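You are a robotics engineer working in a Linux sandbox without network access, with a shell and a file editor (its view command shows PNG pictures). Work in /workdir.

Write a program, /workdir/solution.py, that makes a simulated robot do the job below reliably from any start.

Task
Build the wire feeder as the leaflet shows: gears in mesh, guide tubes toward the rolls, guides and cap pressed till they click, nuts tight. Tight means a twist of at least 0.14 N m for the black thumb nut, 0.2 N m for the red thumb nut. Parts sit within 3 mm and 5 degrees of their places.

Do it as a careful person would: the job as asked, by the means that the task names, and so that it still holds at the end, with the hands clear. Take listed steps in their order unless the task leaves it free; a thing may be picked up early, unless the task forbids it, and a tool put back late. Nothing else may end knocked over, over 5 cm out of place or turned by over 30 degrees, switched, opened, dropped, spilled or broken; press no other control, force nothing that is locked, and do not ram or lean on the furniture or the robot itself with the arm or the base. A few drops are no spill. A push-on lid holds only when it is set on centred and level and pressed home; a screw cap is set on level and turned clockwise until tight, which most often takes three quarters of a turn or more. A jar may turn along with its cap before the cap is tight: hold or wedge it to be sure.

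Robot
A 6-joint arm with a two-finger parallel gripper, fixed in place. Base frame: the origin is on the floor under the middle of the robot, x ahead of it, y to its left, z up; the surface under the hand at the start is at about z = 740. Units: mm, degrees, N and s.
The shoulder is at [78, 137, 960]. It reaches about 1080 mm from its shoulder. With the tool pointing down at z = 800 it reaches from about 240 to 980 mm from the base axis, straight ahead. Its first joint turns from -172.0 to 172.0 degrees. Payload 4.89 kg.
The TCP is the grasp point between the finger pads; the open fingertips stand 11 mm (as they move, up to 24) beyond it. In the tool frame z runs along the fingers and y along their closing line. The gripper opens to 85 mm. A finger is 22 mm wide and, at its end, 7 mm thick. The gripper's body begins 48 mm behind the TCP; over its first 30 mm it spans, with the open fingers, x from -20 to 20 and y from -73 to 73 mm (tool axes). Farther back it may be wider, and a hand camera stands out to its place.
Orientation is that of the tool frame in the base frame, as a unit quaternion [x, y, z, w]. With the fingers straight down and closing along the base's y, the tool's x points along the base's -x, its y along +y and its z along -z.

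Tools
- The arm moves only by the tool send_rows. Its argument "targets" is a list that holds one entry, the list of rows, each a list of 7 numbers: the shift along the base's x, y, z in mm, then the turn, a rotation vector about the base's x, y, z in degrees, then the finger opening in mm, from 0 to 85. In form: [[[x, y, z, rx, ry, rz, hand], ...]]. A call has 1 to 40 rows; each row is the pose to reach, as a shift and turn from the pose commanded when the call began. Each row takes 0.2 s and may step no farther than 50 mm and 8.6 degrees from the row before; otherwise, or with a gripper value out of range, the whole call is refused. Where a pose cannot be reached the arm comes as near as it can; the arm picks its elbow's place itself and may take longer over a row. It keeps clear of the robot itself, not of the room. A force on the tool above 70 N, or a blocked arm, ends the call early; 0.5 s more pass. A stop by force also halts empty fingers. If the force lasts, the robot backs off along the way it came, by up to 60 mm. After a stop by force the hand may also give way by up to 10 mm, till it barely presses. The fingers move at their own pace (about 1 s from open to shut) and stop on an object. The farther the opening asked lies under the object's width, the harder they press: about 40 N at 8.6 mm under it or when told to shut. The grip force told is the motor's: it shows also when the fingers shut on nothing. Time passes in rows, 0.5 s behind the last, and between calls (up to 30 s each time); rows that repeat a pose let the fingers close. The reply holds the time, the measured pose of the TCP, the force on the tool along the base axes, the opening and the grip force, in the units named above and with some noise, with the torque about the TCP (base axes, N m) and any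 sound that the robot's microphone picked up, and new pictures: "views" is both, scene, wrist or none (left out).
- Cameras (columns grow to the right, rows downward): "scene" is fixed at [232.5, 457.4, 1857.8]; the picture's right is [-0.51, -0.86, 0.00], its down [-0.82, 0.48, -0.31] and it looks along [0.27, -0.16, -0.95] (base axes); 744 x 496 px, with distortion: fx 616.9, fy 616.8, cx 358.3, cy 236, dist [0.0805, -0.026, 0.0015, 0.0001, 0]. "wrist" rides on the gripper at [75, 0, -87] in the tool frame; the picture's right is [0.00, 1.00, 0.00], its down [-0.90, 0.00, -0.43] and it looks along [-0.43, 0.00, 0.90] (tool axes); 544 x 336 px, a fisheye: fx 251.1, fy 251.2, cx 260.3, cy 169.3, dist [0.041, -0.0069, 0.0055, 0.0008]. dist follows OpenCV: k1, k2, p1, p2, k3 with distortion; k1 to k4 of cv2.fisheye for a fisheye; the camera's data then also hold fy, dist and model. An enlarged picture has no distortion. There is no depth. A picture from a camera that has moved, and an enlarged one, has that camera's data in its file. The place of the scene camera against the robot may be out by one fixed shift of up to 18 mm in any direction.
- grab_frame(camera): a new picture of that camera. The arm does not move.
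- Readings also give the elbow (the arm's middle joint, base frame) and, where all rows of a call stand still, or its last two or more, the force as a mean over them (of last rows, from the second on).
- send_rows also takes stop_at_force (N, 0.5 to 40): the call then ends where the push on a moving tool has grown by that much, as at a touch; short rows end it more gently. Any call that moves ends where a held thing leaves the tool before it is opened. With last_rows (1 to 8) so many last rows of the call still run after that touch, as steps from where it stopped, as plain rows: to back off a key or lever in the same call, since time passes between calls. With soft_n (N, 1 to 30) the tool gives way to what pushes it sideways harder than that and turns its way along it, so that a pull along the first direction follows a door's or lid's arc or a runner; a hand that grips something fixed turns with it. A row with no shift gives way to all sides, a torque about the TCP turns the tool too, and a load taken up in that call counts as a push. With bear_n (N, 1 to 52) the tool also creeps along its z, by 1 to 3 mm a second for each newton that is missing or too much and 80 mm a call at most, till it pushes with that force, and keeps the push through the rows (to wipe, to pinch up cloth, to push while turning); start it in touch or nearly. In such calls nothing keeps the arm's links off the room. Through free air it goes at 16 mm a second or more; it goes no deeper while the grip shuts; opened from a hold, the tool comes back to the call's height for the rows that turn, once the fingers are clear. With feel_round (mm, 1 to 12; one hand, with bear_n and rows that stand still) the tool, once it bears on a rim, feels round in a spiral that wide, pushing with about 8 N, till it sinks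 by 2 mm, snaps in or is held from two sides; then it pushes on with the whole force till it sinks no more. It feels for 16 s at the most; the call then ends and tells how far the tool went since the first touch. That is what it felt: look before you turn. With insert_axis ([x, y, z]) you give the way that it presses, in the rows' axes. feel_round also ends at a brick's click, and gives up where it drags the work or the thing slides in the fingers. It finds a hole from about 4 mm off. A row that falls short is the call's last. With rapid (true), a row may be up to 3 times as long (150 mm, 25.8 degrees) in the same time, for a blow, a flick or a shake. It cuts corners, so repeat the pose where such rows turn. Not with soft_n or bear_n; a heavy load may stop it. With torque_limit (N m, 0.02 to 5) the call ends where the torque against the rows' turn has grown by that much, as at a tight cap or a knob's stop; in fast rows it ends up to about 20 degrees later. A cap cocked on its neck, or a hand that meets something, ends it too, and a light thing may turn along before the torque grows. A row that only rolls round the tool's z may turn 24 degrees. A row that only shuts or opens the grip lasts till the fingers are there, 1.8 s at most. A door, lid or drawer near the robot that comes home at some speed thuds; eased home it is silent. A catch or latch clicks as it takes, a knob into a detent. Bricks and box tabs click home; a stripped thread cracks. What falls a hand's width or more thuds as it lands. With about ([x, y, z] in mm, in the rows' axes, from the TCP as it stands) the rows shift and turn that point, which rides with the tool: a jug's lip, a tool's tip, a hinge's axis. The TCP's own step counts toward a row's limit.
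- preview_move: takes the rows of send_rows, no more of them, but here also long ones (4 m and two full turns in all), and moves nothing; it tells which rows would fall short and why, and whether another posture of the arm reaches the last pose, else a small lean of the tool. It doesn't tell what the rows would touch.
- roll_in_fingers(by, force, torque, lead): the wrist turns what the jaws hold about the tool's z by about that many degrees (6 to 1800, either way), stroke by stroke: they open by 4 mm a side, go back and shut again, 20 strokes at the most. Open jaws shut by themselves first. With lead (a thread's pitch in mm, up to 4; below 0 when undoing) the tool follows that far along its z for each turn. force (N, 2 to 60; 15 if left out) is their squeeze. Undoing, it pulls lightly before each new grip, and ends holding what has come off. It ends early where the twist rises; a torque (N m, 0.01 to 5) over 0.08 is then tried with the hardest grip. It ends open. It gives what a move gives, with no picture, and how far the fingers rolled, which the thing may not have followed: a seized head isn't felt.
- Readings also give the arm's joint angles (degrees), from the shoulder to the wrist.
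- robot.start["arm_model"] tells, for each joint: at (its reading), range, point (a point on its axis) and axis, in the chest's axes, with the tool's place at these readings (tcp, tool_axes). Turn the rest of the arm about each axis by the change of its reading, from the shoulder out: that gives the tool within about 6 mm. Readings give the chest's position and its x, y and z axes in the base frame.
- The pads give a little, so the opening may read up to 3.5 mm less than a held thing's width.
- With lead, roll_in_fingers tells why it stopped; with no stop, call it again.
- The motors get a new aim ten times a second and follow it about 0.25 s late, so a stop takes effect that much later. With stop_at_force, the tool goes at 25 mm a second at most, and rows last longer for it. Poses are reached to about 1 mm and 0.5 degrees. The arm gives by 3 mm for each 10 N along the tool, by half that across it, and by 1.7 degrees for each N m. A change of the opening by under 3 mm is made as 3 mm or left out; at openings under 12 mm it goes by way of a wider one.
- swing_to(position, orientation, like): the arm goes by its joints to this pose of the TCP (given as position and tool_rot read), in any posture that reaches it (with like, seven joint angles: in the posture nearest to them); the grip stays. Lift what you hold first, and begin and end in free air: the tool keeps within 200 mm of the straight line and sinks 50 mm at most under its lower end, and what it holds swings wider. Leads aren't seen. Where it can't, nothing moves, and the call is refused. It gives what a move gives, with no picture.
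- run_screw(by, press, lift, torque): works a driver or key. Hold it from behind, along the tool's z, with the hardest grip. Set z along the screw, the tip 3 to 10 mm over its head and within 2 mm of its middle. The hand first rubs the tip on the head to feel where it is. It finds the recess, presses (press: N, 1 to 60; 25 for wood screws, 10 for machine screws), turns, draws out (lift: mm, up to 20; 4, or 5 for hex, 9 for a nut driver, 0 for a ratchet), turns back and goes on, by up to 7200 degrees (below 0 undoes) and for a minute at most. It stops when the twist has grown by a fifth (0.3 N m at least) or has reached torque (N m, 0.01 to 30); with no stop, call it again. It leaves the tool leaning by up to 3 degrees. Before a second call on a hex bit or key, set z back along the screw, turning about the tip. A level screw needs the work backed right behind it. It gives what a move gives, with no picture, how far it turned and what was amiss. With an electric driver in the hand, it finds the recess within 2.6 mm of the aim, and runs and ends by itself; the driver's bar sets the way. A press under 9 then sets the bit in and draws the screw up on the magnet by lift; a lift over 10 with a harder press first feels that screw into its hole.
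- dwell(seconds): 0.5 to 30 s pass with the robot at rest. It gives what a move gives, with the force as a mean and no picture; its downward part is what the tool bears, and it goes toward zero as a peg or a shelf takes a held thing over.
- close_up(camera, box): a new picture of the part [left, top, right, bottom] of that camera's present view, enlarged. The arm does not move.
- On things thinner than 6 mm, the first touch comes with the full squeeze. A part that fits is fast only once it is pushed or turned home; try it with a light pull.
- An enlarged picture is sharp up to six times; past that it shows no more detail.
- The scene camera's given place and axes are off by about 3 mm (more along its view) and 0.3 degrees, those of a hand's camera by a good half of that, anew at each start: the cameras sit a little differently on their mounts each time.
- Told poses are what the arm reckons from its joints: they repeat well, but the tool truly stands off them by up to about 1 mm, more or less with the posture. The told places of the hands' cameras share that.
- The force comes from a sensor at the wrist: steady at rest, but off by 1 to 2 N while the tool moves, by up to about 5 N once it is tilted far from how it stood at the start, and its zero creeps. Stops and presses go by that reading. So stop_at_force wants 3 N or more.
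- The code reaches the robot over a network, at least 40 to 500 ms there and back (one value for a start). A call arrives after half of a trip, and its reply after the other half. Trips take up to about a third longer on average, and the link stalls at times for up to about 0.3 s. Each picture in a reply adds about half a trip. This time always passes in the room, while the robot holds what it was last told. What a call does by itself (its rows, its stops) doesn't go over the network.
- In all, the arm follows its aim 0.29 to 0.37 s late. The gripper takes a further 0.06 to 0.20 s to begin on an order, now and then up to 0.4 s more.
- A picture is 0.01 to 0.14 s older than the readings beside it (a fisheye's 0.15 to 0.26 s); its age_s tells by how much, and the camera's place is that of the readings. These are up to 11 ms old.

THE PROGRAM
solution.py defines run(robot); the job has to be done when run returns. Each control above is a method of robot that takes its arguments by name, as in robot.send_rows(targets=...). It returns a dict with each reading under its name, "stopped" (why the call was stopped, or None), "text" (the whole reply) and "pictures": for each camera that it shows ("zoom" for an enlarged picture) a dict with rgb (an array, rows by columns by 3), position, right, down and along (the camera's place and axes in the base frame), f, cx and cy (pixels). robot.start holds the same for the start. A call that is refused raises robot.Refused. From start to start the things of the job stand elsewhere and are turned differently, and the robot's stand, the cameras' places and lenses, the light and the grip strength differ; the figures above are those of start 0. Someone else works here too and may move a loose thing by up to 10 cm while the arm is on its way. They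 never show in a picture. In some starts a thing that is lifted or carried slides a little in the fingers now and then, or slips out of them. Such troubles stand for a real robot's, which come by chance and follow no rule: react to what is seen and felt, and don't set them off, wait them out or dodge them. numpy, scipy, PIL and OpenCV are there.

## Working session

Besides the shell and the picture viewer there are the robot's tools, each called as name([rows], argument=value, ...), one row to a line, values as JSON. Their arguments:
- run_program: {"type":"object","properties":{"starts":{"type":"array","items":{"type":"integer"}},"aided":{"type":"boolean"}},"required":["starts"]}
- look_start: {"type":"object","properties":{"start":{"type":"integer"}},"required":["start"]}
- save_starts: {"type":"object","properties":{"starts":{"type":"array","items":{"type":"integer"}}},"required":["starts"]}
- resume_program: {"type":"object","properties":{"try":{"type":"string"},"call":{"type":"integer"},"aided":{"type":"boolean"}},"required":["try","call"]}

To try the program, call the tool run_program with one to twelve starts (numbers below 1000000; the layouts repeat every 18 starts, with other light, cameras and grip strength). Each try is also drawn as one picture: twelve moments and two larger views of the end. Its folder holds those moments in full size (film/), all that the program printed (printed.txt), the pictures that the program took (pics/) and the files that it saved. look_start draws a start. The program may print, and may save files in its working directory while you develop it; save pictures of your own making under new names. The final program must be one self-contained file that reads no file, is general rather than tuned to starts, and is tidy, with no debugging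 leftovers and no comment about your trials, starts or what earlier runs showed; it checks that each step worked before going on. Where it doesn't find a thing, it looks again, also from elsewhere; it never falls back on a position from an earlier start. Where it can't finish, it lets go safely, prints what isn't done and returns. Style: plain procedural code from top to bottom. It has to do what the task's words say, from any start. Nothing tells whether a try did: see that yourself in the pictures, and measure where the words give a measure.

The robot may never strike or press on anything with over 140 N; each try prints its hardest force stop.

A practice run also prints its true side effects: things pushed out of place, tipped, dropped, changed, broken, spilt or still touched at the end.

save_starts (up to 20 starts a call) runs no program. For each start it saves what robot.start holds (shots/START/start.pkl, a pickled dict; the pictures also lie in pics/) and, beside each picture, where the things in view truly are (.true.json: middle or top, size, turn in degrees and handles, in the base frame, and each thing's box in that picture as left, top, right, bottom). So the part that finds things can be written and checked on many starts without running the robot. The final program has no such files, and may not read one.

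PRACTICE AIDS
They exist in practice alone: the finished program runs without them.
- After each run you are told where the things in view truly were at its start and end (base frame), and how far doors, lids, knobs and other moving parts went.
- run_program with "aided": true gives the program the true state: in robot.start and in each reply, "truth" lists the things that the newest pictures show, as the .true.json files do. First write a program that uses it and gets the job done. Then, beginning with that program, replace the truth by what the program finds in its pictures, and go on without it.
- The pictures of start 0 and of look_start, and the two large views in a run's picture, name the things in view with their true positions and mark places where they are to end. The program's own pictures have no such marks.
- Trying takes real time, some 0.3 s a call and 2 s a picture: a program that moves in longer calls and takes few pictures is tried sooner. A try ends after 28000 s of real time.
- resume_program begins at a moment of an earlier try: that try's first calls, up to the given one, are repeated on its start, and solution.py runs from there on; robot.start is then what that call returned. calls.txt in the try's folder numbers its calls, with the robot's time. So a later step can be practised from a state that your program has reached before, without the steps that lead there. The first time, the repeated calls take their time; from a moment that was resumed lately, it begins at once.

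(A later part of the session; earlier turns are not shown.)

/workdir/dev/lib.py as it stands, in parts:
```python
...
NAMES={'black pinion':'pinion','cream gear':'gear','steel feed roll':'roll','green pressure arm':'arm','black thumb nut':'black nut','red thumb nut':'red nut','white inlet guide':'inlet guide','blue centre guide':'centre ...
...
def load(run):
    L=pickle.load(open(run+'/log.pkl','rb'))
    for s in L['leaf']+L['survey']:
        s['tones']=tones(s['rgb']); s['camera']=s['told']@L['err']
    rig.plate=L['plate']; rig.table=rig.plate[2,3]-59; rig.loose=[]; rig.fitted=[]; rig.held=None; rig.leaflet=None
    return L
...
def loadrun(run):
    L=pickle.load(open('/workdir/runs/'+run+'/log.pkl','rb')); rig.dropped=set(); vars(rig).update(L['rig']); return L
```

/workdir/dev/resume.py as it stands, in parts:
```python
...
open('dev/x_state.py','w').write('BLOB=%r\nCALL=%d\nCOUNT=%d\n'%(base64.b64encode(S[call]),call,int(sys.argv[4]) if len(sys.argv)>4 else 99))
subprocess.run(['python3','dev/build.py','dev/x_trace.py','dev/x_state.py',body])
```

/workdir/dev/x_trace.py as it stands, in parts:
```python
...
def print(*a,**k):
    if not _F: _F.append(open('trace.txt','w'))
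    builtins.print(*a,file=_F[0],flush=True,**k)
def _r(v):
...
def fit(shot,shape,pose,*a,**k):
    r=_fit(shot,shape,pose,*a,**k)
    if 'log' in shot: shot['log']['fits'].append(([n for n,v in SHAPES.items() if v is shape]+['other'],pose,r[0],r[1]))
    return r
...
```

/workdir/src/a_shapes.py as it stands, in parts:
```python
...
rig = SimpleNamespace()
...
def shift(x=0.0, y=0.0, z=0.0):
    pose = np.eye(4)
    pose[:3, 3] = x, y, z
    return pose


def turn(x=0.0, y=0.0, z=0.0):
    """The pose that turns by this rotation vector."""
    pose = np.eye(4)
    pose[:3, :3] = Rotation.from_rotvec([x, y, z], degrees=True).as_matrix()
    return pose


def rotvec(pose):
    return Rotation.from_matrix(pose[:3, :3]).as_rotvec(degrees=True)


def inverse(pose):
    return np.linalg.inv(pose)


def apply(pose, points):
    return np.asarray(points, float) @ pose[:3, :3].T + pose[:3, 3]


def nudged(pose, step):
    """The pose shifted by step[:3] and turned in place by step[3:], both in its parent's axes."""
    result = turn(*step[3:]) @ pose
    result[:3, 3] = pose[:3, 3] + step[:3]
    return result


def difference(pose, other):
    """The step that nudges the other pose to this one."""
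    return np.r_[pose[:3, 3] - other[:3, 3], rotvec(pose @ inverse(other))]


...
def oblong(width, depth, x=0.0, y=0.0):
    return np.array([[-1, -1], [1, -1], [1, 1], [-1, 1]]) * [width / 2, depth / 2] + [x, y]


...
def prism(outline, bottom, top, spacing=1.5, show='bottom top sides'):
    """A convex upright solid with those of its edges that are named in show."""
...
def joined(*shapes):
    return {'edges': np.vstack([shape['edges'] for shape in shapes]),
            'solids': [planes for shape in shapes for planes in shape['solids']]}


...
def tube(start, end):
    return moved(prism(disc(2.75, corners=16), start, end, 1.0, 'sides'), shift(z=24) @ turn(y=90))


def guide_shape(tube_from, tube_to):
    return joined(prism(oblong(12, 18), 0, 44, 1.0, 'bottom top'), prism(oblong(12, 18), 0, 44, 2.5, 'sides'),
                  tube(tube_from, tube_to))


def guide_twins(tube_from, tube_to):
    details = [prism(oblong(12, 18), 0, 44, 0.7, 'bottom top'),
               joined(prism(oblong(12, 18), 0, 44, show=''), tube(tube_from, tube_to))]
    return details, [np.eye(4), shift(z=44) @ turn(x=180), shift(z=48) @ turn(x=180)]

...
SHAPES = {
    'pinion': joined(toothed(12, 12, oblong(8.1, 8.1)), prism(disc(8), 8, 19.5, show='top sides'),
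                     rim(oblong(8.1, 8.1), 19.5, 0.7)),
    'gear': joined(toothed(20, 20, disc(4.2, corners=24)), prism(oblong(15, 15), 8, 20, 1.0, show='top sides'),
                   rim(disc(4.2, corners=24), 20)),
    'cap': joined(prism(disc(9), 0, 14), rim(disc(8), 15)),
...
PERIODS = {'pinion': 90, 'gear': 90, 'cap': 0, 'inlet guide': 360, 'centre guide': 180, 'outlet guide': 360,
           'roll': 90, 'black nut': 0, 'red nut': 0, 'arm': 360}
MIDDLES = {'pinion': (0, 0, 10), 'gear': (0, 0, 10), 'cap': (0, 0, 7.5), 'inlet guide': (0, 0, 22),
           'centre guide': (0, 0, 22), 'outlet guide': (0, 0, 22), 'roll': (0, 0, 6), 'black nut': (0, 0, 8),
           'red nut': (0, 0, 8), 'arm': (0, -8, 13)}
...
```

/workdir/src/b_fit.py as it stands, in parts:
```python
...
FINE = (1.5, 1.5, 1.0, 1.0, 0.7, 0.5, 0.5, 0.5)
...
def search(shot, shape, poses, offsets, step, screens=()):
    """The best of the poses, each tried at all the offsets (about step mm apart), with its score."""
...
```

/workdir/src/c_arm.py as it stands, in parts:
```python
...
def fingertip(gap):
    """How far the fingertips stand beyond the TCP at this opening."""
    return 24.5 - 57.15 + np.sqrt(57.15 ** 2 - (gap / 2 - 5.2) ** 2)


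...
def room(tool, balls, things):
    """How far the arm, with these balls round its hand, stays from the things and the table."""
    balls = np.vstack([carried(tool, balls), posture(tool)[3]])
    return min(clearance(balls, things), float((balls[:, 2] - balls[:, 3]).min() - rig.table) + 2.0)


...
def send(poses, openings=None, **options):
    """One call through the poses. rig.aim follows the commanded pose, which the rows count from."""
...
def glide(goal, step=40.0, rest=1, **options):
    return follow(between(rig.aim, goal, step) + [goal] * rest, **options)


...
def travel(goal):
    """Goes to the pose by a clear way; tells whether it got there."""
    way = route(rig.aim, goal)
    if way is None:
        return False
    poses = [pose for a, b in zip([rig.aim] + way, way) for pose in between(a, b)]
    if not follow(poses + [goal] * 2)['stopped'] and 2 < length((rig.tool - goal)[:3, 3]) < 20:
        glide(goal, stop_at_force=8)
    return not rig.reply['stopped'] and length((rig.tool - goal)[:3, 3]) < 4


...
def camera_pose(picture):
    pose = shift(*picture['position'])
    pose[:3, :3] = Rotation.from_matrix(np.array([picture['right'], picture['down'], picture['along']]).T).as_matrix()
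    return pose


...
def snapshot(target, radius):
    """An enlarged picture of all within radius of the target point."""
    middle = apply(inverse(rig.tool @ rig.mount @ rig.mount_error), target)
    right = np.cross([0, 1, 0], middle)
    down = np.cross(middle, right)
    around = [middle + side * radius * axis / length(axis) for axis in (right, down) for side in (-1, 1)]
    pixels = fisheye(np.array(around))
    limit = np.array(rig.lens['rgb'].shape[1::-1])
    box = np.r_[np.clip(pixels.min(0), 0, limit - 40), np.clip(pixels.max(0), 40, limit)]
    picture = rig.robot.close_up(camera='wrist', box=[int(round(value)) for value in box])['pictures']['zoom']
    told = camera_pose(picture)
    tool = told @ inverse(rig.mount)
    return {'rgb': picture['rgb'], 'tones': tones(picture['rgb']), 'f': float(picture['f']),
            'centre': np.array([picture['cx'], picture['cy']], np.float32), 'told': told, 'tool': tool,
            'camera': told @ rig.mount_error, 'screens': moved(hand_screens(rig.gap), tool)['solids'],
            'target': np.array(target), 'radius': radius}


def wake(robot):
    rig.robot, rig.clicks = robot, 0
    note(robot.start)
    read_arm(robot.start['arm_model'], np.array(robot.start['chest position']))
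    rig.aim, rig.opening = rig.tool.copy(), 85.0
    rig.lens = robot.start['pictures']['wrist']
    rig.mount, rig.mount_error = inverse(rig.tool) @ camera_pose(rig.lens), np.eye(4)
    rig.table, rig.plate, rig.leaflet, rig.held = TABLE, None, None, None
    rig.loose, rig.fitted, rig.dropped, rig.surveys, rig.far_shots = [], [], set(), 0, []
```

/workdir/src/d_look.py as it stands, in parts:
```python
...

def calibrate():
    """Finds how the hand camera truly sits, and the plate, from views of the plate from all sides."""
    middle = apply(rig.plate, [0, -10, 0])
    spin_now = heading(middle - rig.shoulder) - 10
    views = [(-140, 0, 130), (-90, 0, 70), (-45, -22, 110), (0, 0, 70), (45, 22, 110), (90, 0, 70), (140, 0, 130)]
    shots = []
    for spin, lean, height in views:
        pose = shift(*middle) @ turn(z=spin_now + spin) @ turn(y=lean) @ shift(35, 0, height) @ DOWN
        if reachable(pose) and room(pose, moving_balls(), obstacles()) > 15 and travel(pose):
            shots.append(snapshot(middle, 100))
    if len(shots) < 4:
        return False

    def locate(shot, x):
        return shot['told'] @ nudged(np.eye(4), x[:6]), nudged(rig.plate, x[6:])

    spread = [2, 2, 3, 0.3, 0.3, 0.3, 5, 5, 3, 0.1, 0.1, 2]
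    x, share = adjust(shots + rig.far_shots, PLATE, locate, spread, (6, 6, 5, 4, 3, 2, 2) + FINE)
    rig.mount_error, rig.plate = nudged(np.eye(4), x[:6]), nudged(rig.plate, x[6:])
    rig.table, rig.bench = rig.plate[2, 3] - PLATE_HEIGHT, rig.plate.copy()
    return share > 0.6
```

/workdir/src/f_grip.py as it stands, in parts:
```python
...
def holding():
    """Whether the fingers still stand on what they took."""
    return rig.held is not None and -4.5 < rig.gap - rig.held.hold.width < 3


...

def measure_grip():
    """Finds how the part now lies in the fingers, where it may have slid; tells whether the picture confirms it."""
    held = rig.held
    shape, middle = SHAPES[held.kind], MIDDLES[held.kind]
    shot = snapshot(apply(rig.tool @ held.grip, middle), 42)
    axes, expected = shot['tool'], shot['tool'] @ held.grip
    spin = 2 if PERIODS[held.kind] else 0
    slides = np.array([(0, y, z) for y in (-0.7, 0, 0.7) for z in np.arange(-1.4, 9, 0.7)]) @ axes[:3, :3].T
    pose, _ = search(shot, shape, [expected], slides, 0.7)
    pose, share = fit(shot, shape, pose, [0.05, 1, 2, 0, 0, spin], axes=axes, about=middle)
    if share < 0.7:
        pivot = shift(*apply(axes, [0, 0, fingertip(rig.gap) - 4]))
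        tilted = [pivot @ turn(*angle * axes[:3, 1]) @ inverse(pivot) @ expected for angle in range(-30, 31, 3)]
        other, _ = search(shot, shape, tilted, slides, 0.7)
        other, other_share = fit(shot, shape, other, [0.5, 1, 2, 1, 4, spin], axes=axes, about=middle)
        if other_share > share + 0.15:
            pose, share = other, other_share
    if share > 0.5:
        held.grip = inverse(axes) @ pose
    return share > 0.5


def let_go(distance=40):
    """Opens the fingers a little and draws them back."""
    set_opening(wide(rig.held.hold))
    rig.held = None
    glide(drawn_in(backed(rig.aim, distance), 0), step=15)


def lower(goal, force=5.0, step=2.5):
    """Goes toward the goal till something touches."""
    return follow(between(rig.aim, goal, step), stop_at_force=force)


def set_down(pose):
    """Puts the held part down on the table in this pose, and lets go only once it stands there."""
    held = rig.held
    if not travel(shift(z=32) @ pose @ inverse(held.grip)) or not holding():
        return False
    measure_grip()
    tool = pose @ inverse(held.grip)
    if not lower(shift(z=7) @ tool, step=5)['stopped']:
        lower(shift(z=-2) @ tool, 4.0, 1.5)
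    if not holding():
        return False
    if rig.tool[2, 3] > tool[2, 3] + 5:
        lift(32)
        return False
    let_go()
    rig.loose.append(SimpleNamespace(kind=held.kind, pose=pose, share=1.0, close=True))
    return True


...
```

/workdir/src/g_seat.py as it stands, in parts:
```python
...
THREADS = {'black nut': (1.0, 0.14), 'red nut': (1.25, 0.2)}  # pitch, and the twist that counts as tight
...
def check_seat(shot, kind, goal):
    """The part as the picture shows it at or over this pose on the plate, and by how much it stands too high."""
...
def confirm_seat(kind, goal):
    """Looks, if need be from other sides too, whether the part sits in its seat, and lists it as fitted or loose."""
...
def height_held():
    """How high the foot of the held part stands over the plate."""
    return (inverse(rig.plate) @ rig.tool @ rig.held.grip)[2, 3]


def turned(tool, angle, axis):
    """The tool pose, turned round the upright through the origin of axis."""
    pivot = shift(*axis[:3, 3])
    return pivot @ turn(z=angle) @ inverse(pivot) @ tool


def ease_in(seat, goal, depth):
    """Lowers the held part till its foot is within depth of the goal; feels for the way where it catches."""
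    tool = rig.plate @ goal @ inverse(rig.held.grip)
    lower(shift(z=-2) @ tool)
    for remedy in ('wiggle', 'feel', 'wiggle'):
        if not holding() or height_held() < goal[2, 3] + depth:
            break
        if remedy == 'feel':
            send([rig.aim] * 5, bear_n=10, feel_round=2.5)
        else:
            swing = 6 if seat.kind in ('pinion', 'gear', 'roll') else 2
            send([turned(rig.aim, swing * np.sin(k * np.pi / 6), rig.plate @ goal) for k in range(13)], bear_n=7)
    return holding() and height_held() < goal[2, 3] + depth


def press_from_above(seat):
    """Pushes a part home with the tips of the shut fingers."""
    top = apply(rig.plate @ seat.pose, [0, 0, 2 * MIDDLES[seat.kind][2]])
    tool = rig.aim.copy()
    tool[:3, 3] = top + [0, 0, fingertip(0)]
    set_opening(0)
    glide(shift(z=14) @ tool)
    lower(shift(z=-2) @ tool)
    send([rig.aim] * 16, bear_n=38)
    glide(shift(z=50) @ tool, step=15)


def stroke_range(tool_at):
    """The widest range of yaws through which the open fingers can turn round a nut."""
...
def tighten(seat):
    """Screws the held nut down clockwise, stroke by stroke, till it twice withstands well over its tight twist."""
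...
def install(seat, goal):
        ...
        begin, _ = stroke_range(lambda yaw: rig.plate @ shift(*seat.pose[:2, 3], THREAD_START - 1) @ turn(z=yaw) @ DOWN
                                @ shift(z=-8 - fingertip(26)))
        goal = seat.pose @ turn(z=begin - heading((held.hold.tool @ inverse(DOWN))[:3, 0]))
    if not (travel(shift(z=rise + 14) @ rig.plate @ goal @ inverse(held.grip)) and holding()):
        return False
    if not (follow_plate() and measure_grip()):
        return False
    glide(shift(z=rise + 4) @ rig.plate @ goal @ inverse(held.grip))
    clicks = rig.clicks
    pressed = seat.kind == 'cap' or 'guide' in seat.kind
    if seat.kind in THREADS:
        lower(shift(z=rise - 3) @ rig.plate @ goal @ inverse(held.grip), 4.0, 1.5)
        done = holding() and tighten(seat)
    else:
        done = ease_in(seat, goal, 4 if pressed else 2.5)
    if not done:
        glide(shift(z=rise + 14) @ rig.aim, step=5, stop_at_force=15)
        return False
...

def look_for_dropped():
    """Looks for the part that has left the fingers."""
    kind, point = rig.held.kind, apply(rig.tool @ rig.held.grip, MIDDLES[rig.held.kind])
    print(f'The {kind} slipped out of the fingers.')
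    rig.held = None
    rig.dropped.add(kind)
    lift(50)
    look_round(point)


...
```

```bash
cd /workdir && cat > dev/t20.py <<'EOF'
from lib import *
from scipy.optimize import least_squares
for r in('027_start23','027_start7'):
    D=pickle.load(open('runs/%s/pairs.pkl'%r,'rb')); M=inverse(D[0][1])@D[0][2]
    print(r,'mount',M[:3,3],rotvec(M))
    for n,T,C in D: print(' ',n,T[:3,3],difference(C,T@M))
    def res(x): return np.concatenate([difference(C,nudged(T@M@nudged(np.eye(4),x[:6]),x[6:]))*[1,1,1,3,3,3] for n,T,C in D])
    o=least_squares(res,np.zeros(12)); print(o.x,np.abs(o.fun).max(),(M@nudged(np.eye(4),o.x[:6]))[:3,3])
import collections
for s in range(18):
    N={}
    for f in glob.glob(f'shots/{s}/pics/*.true.json'):
        for t in json.load(open(f))['things']:
            if t['name'] not in NAMES: N[t['name']]=t['centre']
    print(s,N)
EOF
python3 dev/t20.py
```

```text
027_start23 mount [ 74.    -0.33 -87.7 ] [-20.04 -19.99  88.38]
  start [ 289.8  389.1 1048.6] [-0.  0. -0. -0. -0. -0.]
  zoom [ 600.4  100.  1049.9] [-0.1   0.18  0.3  -0.09  0.08 -0.  ]
  plain [ 600.4  100.  1049.9] [-0.1   0.18  0.3  -0.09  0.06 -0.  ]
  zoom [ 600.3  100.2 1050. ] [ 0.04 -1.03  0.08 -0.12 -0.   -0.07]
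  zoom [ 600.3  100.3 1050. ] [ 1.03 -1.55  0.09 -0.04 -0.1  -0.02]
  plain [ 600.3  100.3 1050. ] [ 1.03 -1.55  0.09 -0.04 -0.1  -0.03]
  zoom [ 600.3  100.4 1050. ] [0.66 0.49 0.18 0.07 0.06 0.06]
  zoom [ 600.   100.2 1050. ] [ 1.96  0.22  0.16  0.07 -0.01  0.02]
  zoom [ 600.    99.6 1050.4] [ 0.01 -0.02  0.28 -0.04  0.01  0.01]
  zoom [ 599.6   99.6 1049.6] [ 0.67 -0.03 -0.36 -0.06  0.04  0.01]
  zoom [ 499.6  499.9 1050.1] [-0.1   0.06  0.    0.03 -0.01  0.08]
  zoom [ 499.8 -300.1 1000.4] [ 0.1  -0.17  0.1   0.    0.04  0.08]
  zoom [ 500.2 -300.2  999.6] [ 1.47  0.32 -0.33  0.01  0.05 -0.01]
[ 0.42 -1.04 -0.12  0.06 -0.02 -0.04  0.97 -0.42  0.47 -0.   -0.02 -0.02] 0.3209372893828686 [ 74.99   0.09 -87.36]
027_start7 mount [ 74.22   0.08 -87.65] [-19.92 -19.99  88.32]
  start [ 475.3  288.3 1081.1] [ 0.  0.  0. -0. -0. -0.]
  zoom [ 600.2   99.9 1049.9] [-0.3  -0.2  -0.1   0.01 -0.01  0.  ]
  plain [ 600.2   99.9 1049.9] [-0.3  -0.1  -0.1   0.   -0.01  0.01]
  zoom [ 600.1  100.1 1050. ] [ 0.3  -0.97 -0.17  0.12 -0.02 -0.04]
  zoom [ 600.1  100.2 1050. ] [ 1.21 -1.03  0.08  0.02  0.14 -0.03]
  plain [ 600.1  100.2 1050. ] [ 1.21 -1.03  0.08  0.02  0.14 -0.04]
  zoom [ 600.1  100.3 1050.1] [ 0.28  0.32 -0.06  0.04 -0.09 -0.01]
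  zoom [ 600.1  100.3 1050.1] [ 0.95  0.63 -0.08 -0.08 -0.05  0.02]
  zoom [ 600.   100.  1049.5] [-0.03 -0.06  0.13  0.05  0.05 -0.03]
  zoom [ 599.7  100.1 1050.4] [ 0.03 -0.39 -0.59  0.1  -0.01  0.06]
  zoom [ 500.1  499.9 1049.4] [-0.   -0.15  0.    0.16  0.   -0.01]
  zoom [ 500.2 -300.9  999.5] [-0.    0.    0.1   0.1   0.01 -0.  ]
  zoom [ 500.2 -299.7 1000.8] [ 0.67  0.69 -0.33  0.01 -0.1   0.1 ]
[-0.03 -0.81 -0.28 -0.03  0.03  0.1   0.71 -0.16  0.08  0.01  0.02  0.08] 0.2742394087191542 [ 75.08   0.04 -87.55]
0 {'wire feeder body': [575.0, 292.0, 783.0]}
1 {'wire feeder body': [625.0, 292.0, 783.0]}
2 {'wire feeder body': [675.0, 242.0, 783.0]}
3 {'wire feeder body': [725.0, -208.0, 783.0]}
4 {'wire feeder body': [725.0, -108.0, 783.0]}
5 {'wire feeder body': [625.0, 192.0, 783.0]}
6 {}
7 {'wire feeder body': [725.0, 242.0, 783.0]}
8 {}
9 {'wire feeder body': [725.0, 292.0, 783.0]}
10 {'wire feeder body': [725.0, 142.0, 783.0]}
11 {'wire feeder body': [625.0, 242.0, 783.0]}
12 {'wire feeder body': [725.0, 142.0, 783.0]}
13 {'wire feeder body': [675.0, 242.0, 783.0]}
14 {'wire feeder body': [625.0, 242.0, 783.0]}
15 {}
16 {'wire feeder body': [625.0, 192.0, 783.0]}
17 {'wire feeder body': [575.0, 142.0, 783.0]}
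```

```bash
cd /workdir && python3 - <<'EOF'
p='src/c_arm.py'; s=open(p).read()
s=s.replace("""    told = camera_pose(picture)
    tool = told @ inverse(rig.mount)
""","""    told = shift(*-rig.camera_offset) @ camera_pose(picture)
    tool = told @ inverse(rig.mount)
""")
s=s.replace("'told': told, 'tool': tool,","'told': told, 'tool': tool, 'read': rig.tool,")
s=s.replace("    rig.mount, rig.mount_error = inverse(rig.tool) @ camera_pose(rig.lens), np.eye(4)\n","    rig.mount, rig.mount_error, rig.camera_offset = inverse(rig.tool) @ camera_pose(rig.lens), np.eye(4), np.zeros(3)\n")
open(p,'w').write(s)

p='src/d_look.py'; s=open(p).read()
s=s.replace("def calibrate():",'''def align_readings(shots):
    """Splits the camera's told place, against the tool's, into its mount and an offset that is fixed in the room."""
    matrix = np.vstack([np.c_[np.eye(3), shot['read'][:3, :3]] for shot in shots])
    gaps = np.concatenate([(shot['told'] - shot['read'])[:3, 3] for shot in shots])
    rig.camera_offset, place = np.split(np.linalg.lstsq(matrix, gaps, rcond=None)[0], 2)
    turns = [(inverse(shot['read']) @ shot['told'])[:3, :3] for shot in shots]
    rig.mount = shift(*place) @ turn(*Rotation.from_matrix(turns).mean().as_rotvec(degrees=True))
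    for shot in shots:
        shot['told'] = shift(*-rig.camera_offset) @ shot['told']


def calibrate():''')
s=s.replace("""        return False

    def locate(shot, x):""","""        return False
    align_readings(shots + rig.far_shots)

    def locate(shot, x):""")
open(p,'w').write(s)

p='src/a_shapes.py'; s=open(p).read()
s=s.replace("""def guide_shape(tube_from, tube_to):
    return joined(prism(oblong(12, 18), 0, 44, 1.0, 'bottom top'), prism(oblong(12, 18), 0, 44, 2.5, 'sides'),
                  tube(tube_from, tube_to))


def guide_twins(tube_from, tube_to):
    details = [prism(oblong(12, 18), 0, 44, 0.7, 'bottom top'),
               joined(prism(oblong(12, 18), 0, 44, show=''), tube(tube_from, tube_to))]
""","""def guide_block(spacing, show):
    \"\"\"The 12 x 18 x 44 block of a guide, less what its bevels take off the outline.\"\"\"
    return prism(oblong(11.6, 17.6), 0.2, 43.8, spacing, show)


def guide_shape(tube_from, tube_to):
    return joined(guide_block(1.0, 'bottom top'), guide_block(2.5, 'sides'), tube(tube_from, tube_to))


def guide_twins(tube_from, tube_to):
    details = [guide_block(0.7, 'bottom top'), joined(guide_block(1.0, ''), tube(tube_from, tube_to))]
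""")
open(p,'w').write(s)

p='src/f_grip.py'; s=open(p).read()
a=s.index("def measure_grip"); b=s.index("def let_go")
s=s[:a]+'''def measure_grip():
    """Finds how the part now lies in the fingers, where it may have slid; tells whether the picture confirms it."""
    held = rig.held
    shape, middle = SHAPES[held.kind], MIDDLES[held.kind]
    shot = snapshot(apply(rig.tool @ held.grip, middle), 42)
    axes, expected = shot['tool'], shot['tool'] @ held.grip
    pivot = shift(*apply(axes, [0, 0, fingertip(rig.gap) - 4]))
    tilted = [pivot @ turn(*angle * axes[:3, 1]) @ inverse(pivot) @ expected for angle in range(-30, 31, 3)]
    best, best_score = None, 0.45
    for poses, most_slide, tilt, doubt in (([expected], 1, 0, 0), ([expected], 9, 0, 0.08), (tilted, 9, 4, 0.3)):
        slides = [(0, y, z) for y in np.arange(-1.4, 1.5, 0.7) for z in np.arange(-0.7, most_slide, 0.7)]
        pose, _ = search(shot, shape, poses, slides @ axes[:3, :3].T, 0.7)
        spread = [0.05 + tilt / 8, 1, 2, tilt / 4, tilt, 2 if PERIODS[held.kind] else 0]
        pose, share = fit(shot, shape, pose, spread, FINE[2:], axes=axes, about=middle)
        if share - doubt > best_score:
            best, best_score = pose, share - doubt
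    if best is not None:
        held.grip = inverse(axes) @ best
    return best is not None


'''+s[b:]
s=s.replace("        lower(shift(z=-2) @ tool, 4.0, 1.5)\n    if not holding():\n        return False\n    if rig.tool[2, 3] > tool[2, 3] + 5:","        lower(shift(z=-7) @ tool, 4.0, 1.5)\n    if not holding():\n        return False\n    if rig.tool[2, 3] > tool[2, 3] + 6:")
open(p,'w').write(s)

p='src/g_seat.py'; s=open(p).read()
a=s.index("def ease_in"); b=s.index("def press_from_above")
s=s[:a]+'''def ease_in(seat, goal, depth):
    """Lowers the held part till its foot is within depth of the goal; feels for the way where it catches."""
    lower(shift(z=-2) @ rig.plate @ goal @ inverse(rig.held.grip))
    for reach in (0, 3, 0, 4.5):
        if not holding() or height_held() < goal[2, 3] + depth:
            break
        if reach:
            send([rig.aim] * 5, bear_n=10, feel_round=reach)
        else:
            swing = 6 if seat.kind in ('pinion', 'gear', 'roll') else 2
            send([turned(rig.aim, swing * np.sin(k * np.pi / 6), rig.plate @ goal) for k in range(13)], bear_n=7)
    return holding() and height_held() < goal[2, 3] + depth


def click_in(seat, goal):
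    """Presses the held part home; tells whether it clicked, or is at least seen to stand deep in its seat."""
    clicks = rig.clicks
    if not ease_in(seat, goal, 4):
        return False
    for force in (26, 34):
        send([rig.aim] * 14, bear_n=force)
        if rig.clicks > clicks:
            return True
    send([rig.aim] * 5, bear_n=5)
    return holding() and measure_grip() and height_held() < goal[2, 3] + 3


'''+s[b:]
a=s.index("    clicks = rig.clicks\n    pressed = "); b=s.index("def look_for_dropped")
s=s[:a]+'''    clicks, pressed = rig.clicks, seat.kind == 'cap' or 'guide' in seat.kind
    if seat.kind in THREADS:
        lower(shift(z=rise - 3) @ rig.plate @ goal @ inverse(held.grip), 4.0, 1.5)
        done = holding() and tighten(seat)
    else:
        done = click_in(seat, goal) if pressed else ease_in(seat, goal, 2.5)
    if not done:
        glide(shift(z=rise + 14) @ rig.aim, step=5, stop_at_force=15)
        return False
    let_go()
    if pressed and rig.clicks == clicks:
        part = check_seat(snapshot(apply(rig.plate @ goal, MIDDLES[seat.kind]), 50), seat.kind, goal)
        if part.share > 0.6 and part.high < 4:
            press_from_above(seat)
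    return confirm_seat(seat.kind, goal)


'''+s[b:]
open(p,'w').write(s)

p='dev/x_trace.py'; s=open(p).read()
s=s.replace("rig.dropped=set(); vars(rig)","rig.dropped=set(); rig.camera_offset=np.zeros(3); vars(rig)")
s+='''
_lg=let_go
def let_go(*a):
    e=inverse(rig.plate)@rig.tool@rig.held.grip
    if abs(e[0,3])<100 and abs(e[1,3])<78: print('    at let-go',rig.held.kind,_r(e),'F',rig.reply['contact_force'])
    return _lg(*a)
_ca=calibrate
def calibrate():
    r=_ca(); print('calib',_r(rig.plate),_r(rig.mount_error),_r(rig.camera_offset),_r(rig.mount)); return r
'''
open(p,'w').write(s)
p='dev/lib.py'; s=open(p).read()
s=s.replace("rig.dropped=set(); vars(rig)","rig.dropped=set(); rig.camera_offset=np.zeros(3); vars(rig)")
open(p,'w').write(s)
EOF
for r in 4 7 23; do grep -A14 "slipped" runs/025_start$r/trace.txt | grep "inspect\|locate\|plan_mov\|pick\|survey\|look_round\|slipped" | cut -c1-170; done
```

```text
The centre guide slipped out of the fingers.
#148 t327   look_round  -> None cpu9
#150 t332   inspect (<kind=centre guide pose=P(580.0 56.0 783.7|53.9 171.7 0.0) share=0.95 close=False>) -> None 
#150 t332  locate (centre guide) -> <kind=centre guide pose=P(580.0 55.5 739.7|0.0 0.0 144.5) share=0.85 close=True> 
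#155 t344  pick  -> True 
#166 t363   inspect (<kind=outlet guide pose=P(716.8 204.5 748.7|-68.6 70.3 -70.3) share=0.71 close=False>) -> None 
The roll slipped out of the fingers.
#218 t496   look_round  -> None cpu94
#220 t529   inspect (<kind=roll pose=P(793.4 -307.9 739.7|0.0 0.0 34.4) share=0.68 close=False>) -> None cpu6
#220 t529  locate (roll) -> <kind=roll pose=P(793.7 -308.1 739.7|0.0 0.0 33.3) share=0.68 close=True> cpu6
#225 t545  pick  -> True 
#236 t563   inspect (<kind=roll pose=P(811.6 -191.8 758.2|-92.2 50.9 92.2) share=0.56 close=False>) -> None cpu6
The roll slipped out of the fingers.
#250 t536   look_round  -> None cpu65
#252 t568   inspect (<kind=roll pose=P(745.6 35.7 757.5|-10.9 91.4 -36.2) share=0.56 close=False>) -> None cpu11
#256 t603   look_round  -> None cpu52
#258 t635   inspect (<kind=roll pose=P(728.1 -20.0 757.5|122.8 33.1 -127.2) share=0.73 close=False>) -> None cpu13
#262 t684   look_round  -> None cpu55
#264 t710   inspect (<kind=roll pose=P(849.9 -132.6 739.0|0.0 0.0 8.9) share=0.93 close=False>) -> None 
#264 t710  locate (roll) -> <kind=roll pose=P(849.8 -132.3 739.0|0.0 0.0 9.5) share=0.89 close=True> cpu133
#269 t722  pick  -> True 
The arm slipped out of the fingers.
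#415 t1129   look_round  -> None cpu45
#417 t1155   inspect (<kind=arm pose=P(711.2 -6.3 739.0|0.0 0.0 4.0) share=0.81 close=False>) -> None cpu8
#417 t1155  locate (arm) -> <kind=arm pose=P(710.9 -6.0 739.0|0.0 0.0 3.9) share=0.70 close=True> cpu8
#422 t1170  pick  -> True 
#431 t1188  locate (red nut) -> <kind=red nut pose=P(935.8 50.2 739.0|0.0 0.0 0.0) share=0.95 close=True> 
The red nut slipped out of the fingers.
#453 t1229   look_round  -> None cpu5
#455 t1232   inspect (<kind=red nut pose=P(845.6 -54.8 739.0|0.0 0.0 0.0) share=0.88 close=False>) -> None 
#455 t1232  locate (red nut) -> <kind=red nut pose=P(845.8 -54.8 739.0|0.0 0.0 0.0) share=0.91 close=True> 
#460 t1243  pick  -> True 
The roll slipped out of the fingers.
#219 t490   look_round  -> None cpu60
#221 t520   inspect (<kind=roll pose=P(636.6 -102.6 738.8|0.0 0.0 72.3) share=0.75 close=False>) -> None cpu5
#221 t520  locate (roll) -> <kind=roll pose=P(637.2 -102.2 738.8|0.0 0.0 70.8) share=0.80 close=True> cpu5
#226 t534  pick  -> True 
```

```bash
cd /workdir; ls; wc -l src/*.py; ls dev runs
```

```text
dev
pics
runs
shots
solution.py
src
start0
  265 src/a_shapes.py
  153 src/b_fit.py
  324 src/c_arm.py
  115 src/d_look.py
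  189 src/e_survey.py
  274 src/f_grip.py
  250 src/g_seat.py
 1570 total
dev:
ba.npy
ba.py
ba14.npy
ba14.py
base.py
build.py
geo.py
lib.py
mont.py
quiet.txt
resume.py
show.py
t1.py
t10.py
t11.py
t12.py
t13.py
t14.py
t15.py
t16.py
t17.py
t18.py
t19.py
t2.py
t20.py
t3.py
t4.py
t5.py
t6.py
v1.py
x2.py
x_e1.py
x_main.py
x_r1.py
x_r2.py
x_r3.py
x_r4.py
x_state.py
x_survey.py
x_trace.py

runs:
002_start0
003_start0
004_start0
005_start0
006_start14
007_start9
008_start9
009_start3
009_start9
010_start19
010_start25
010_start30
010_start33
011_start4
012_start4
013_start4
014_start4
015_start4
016_start4
017_start4
018_start4
019_start4
020_start4
021_start4
022_start15
022_start4
023_start1
023_start15
024_start15
025_start20
025_start23
025_start28
025_start4
025_start7
025_start9
026_start23
027_start23
027_start7
```

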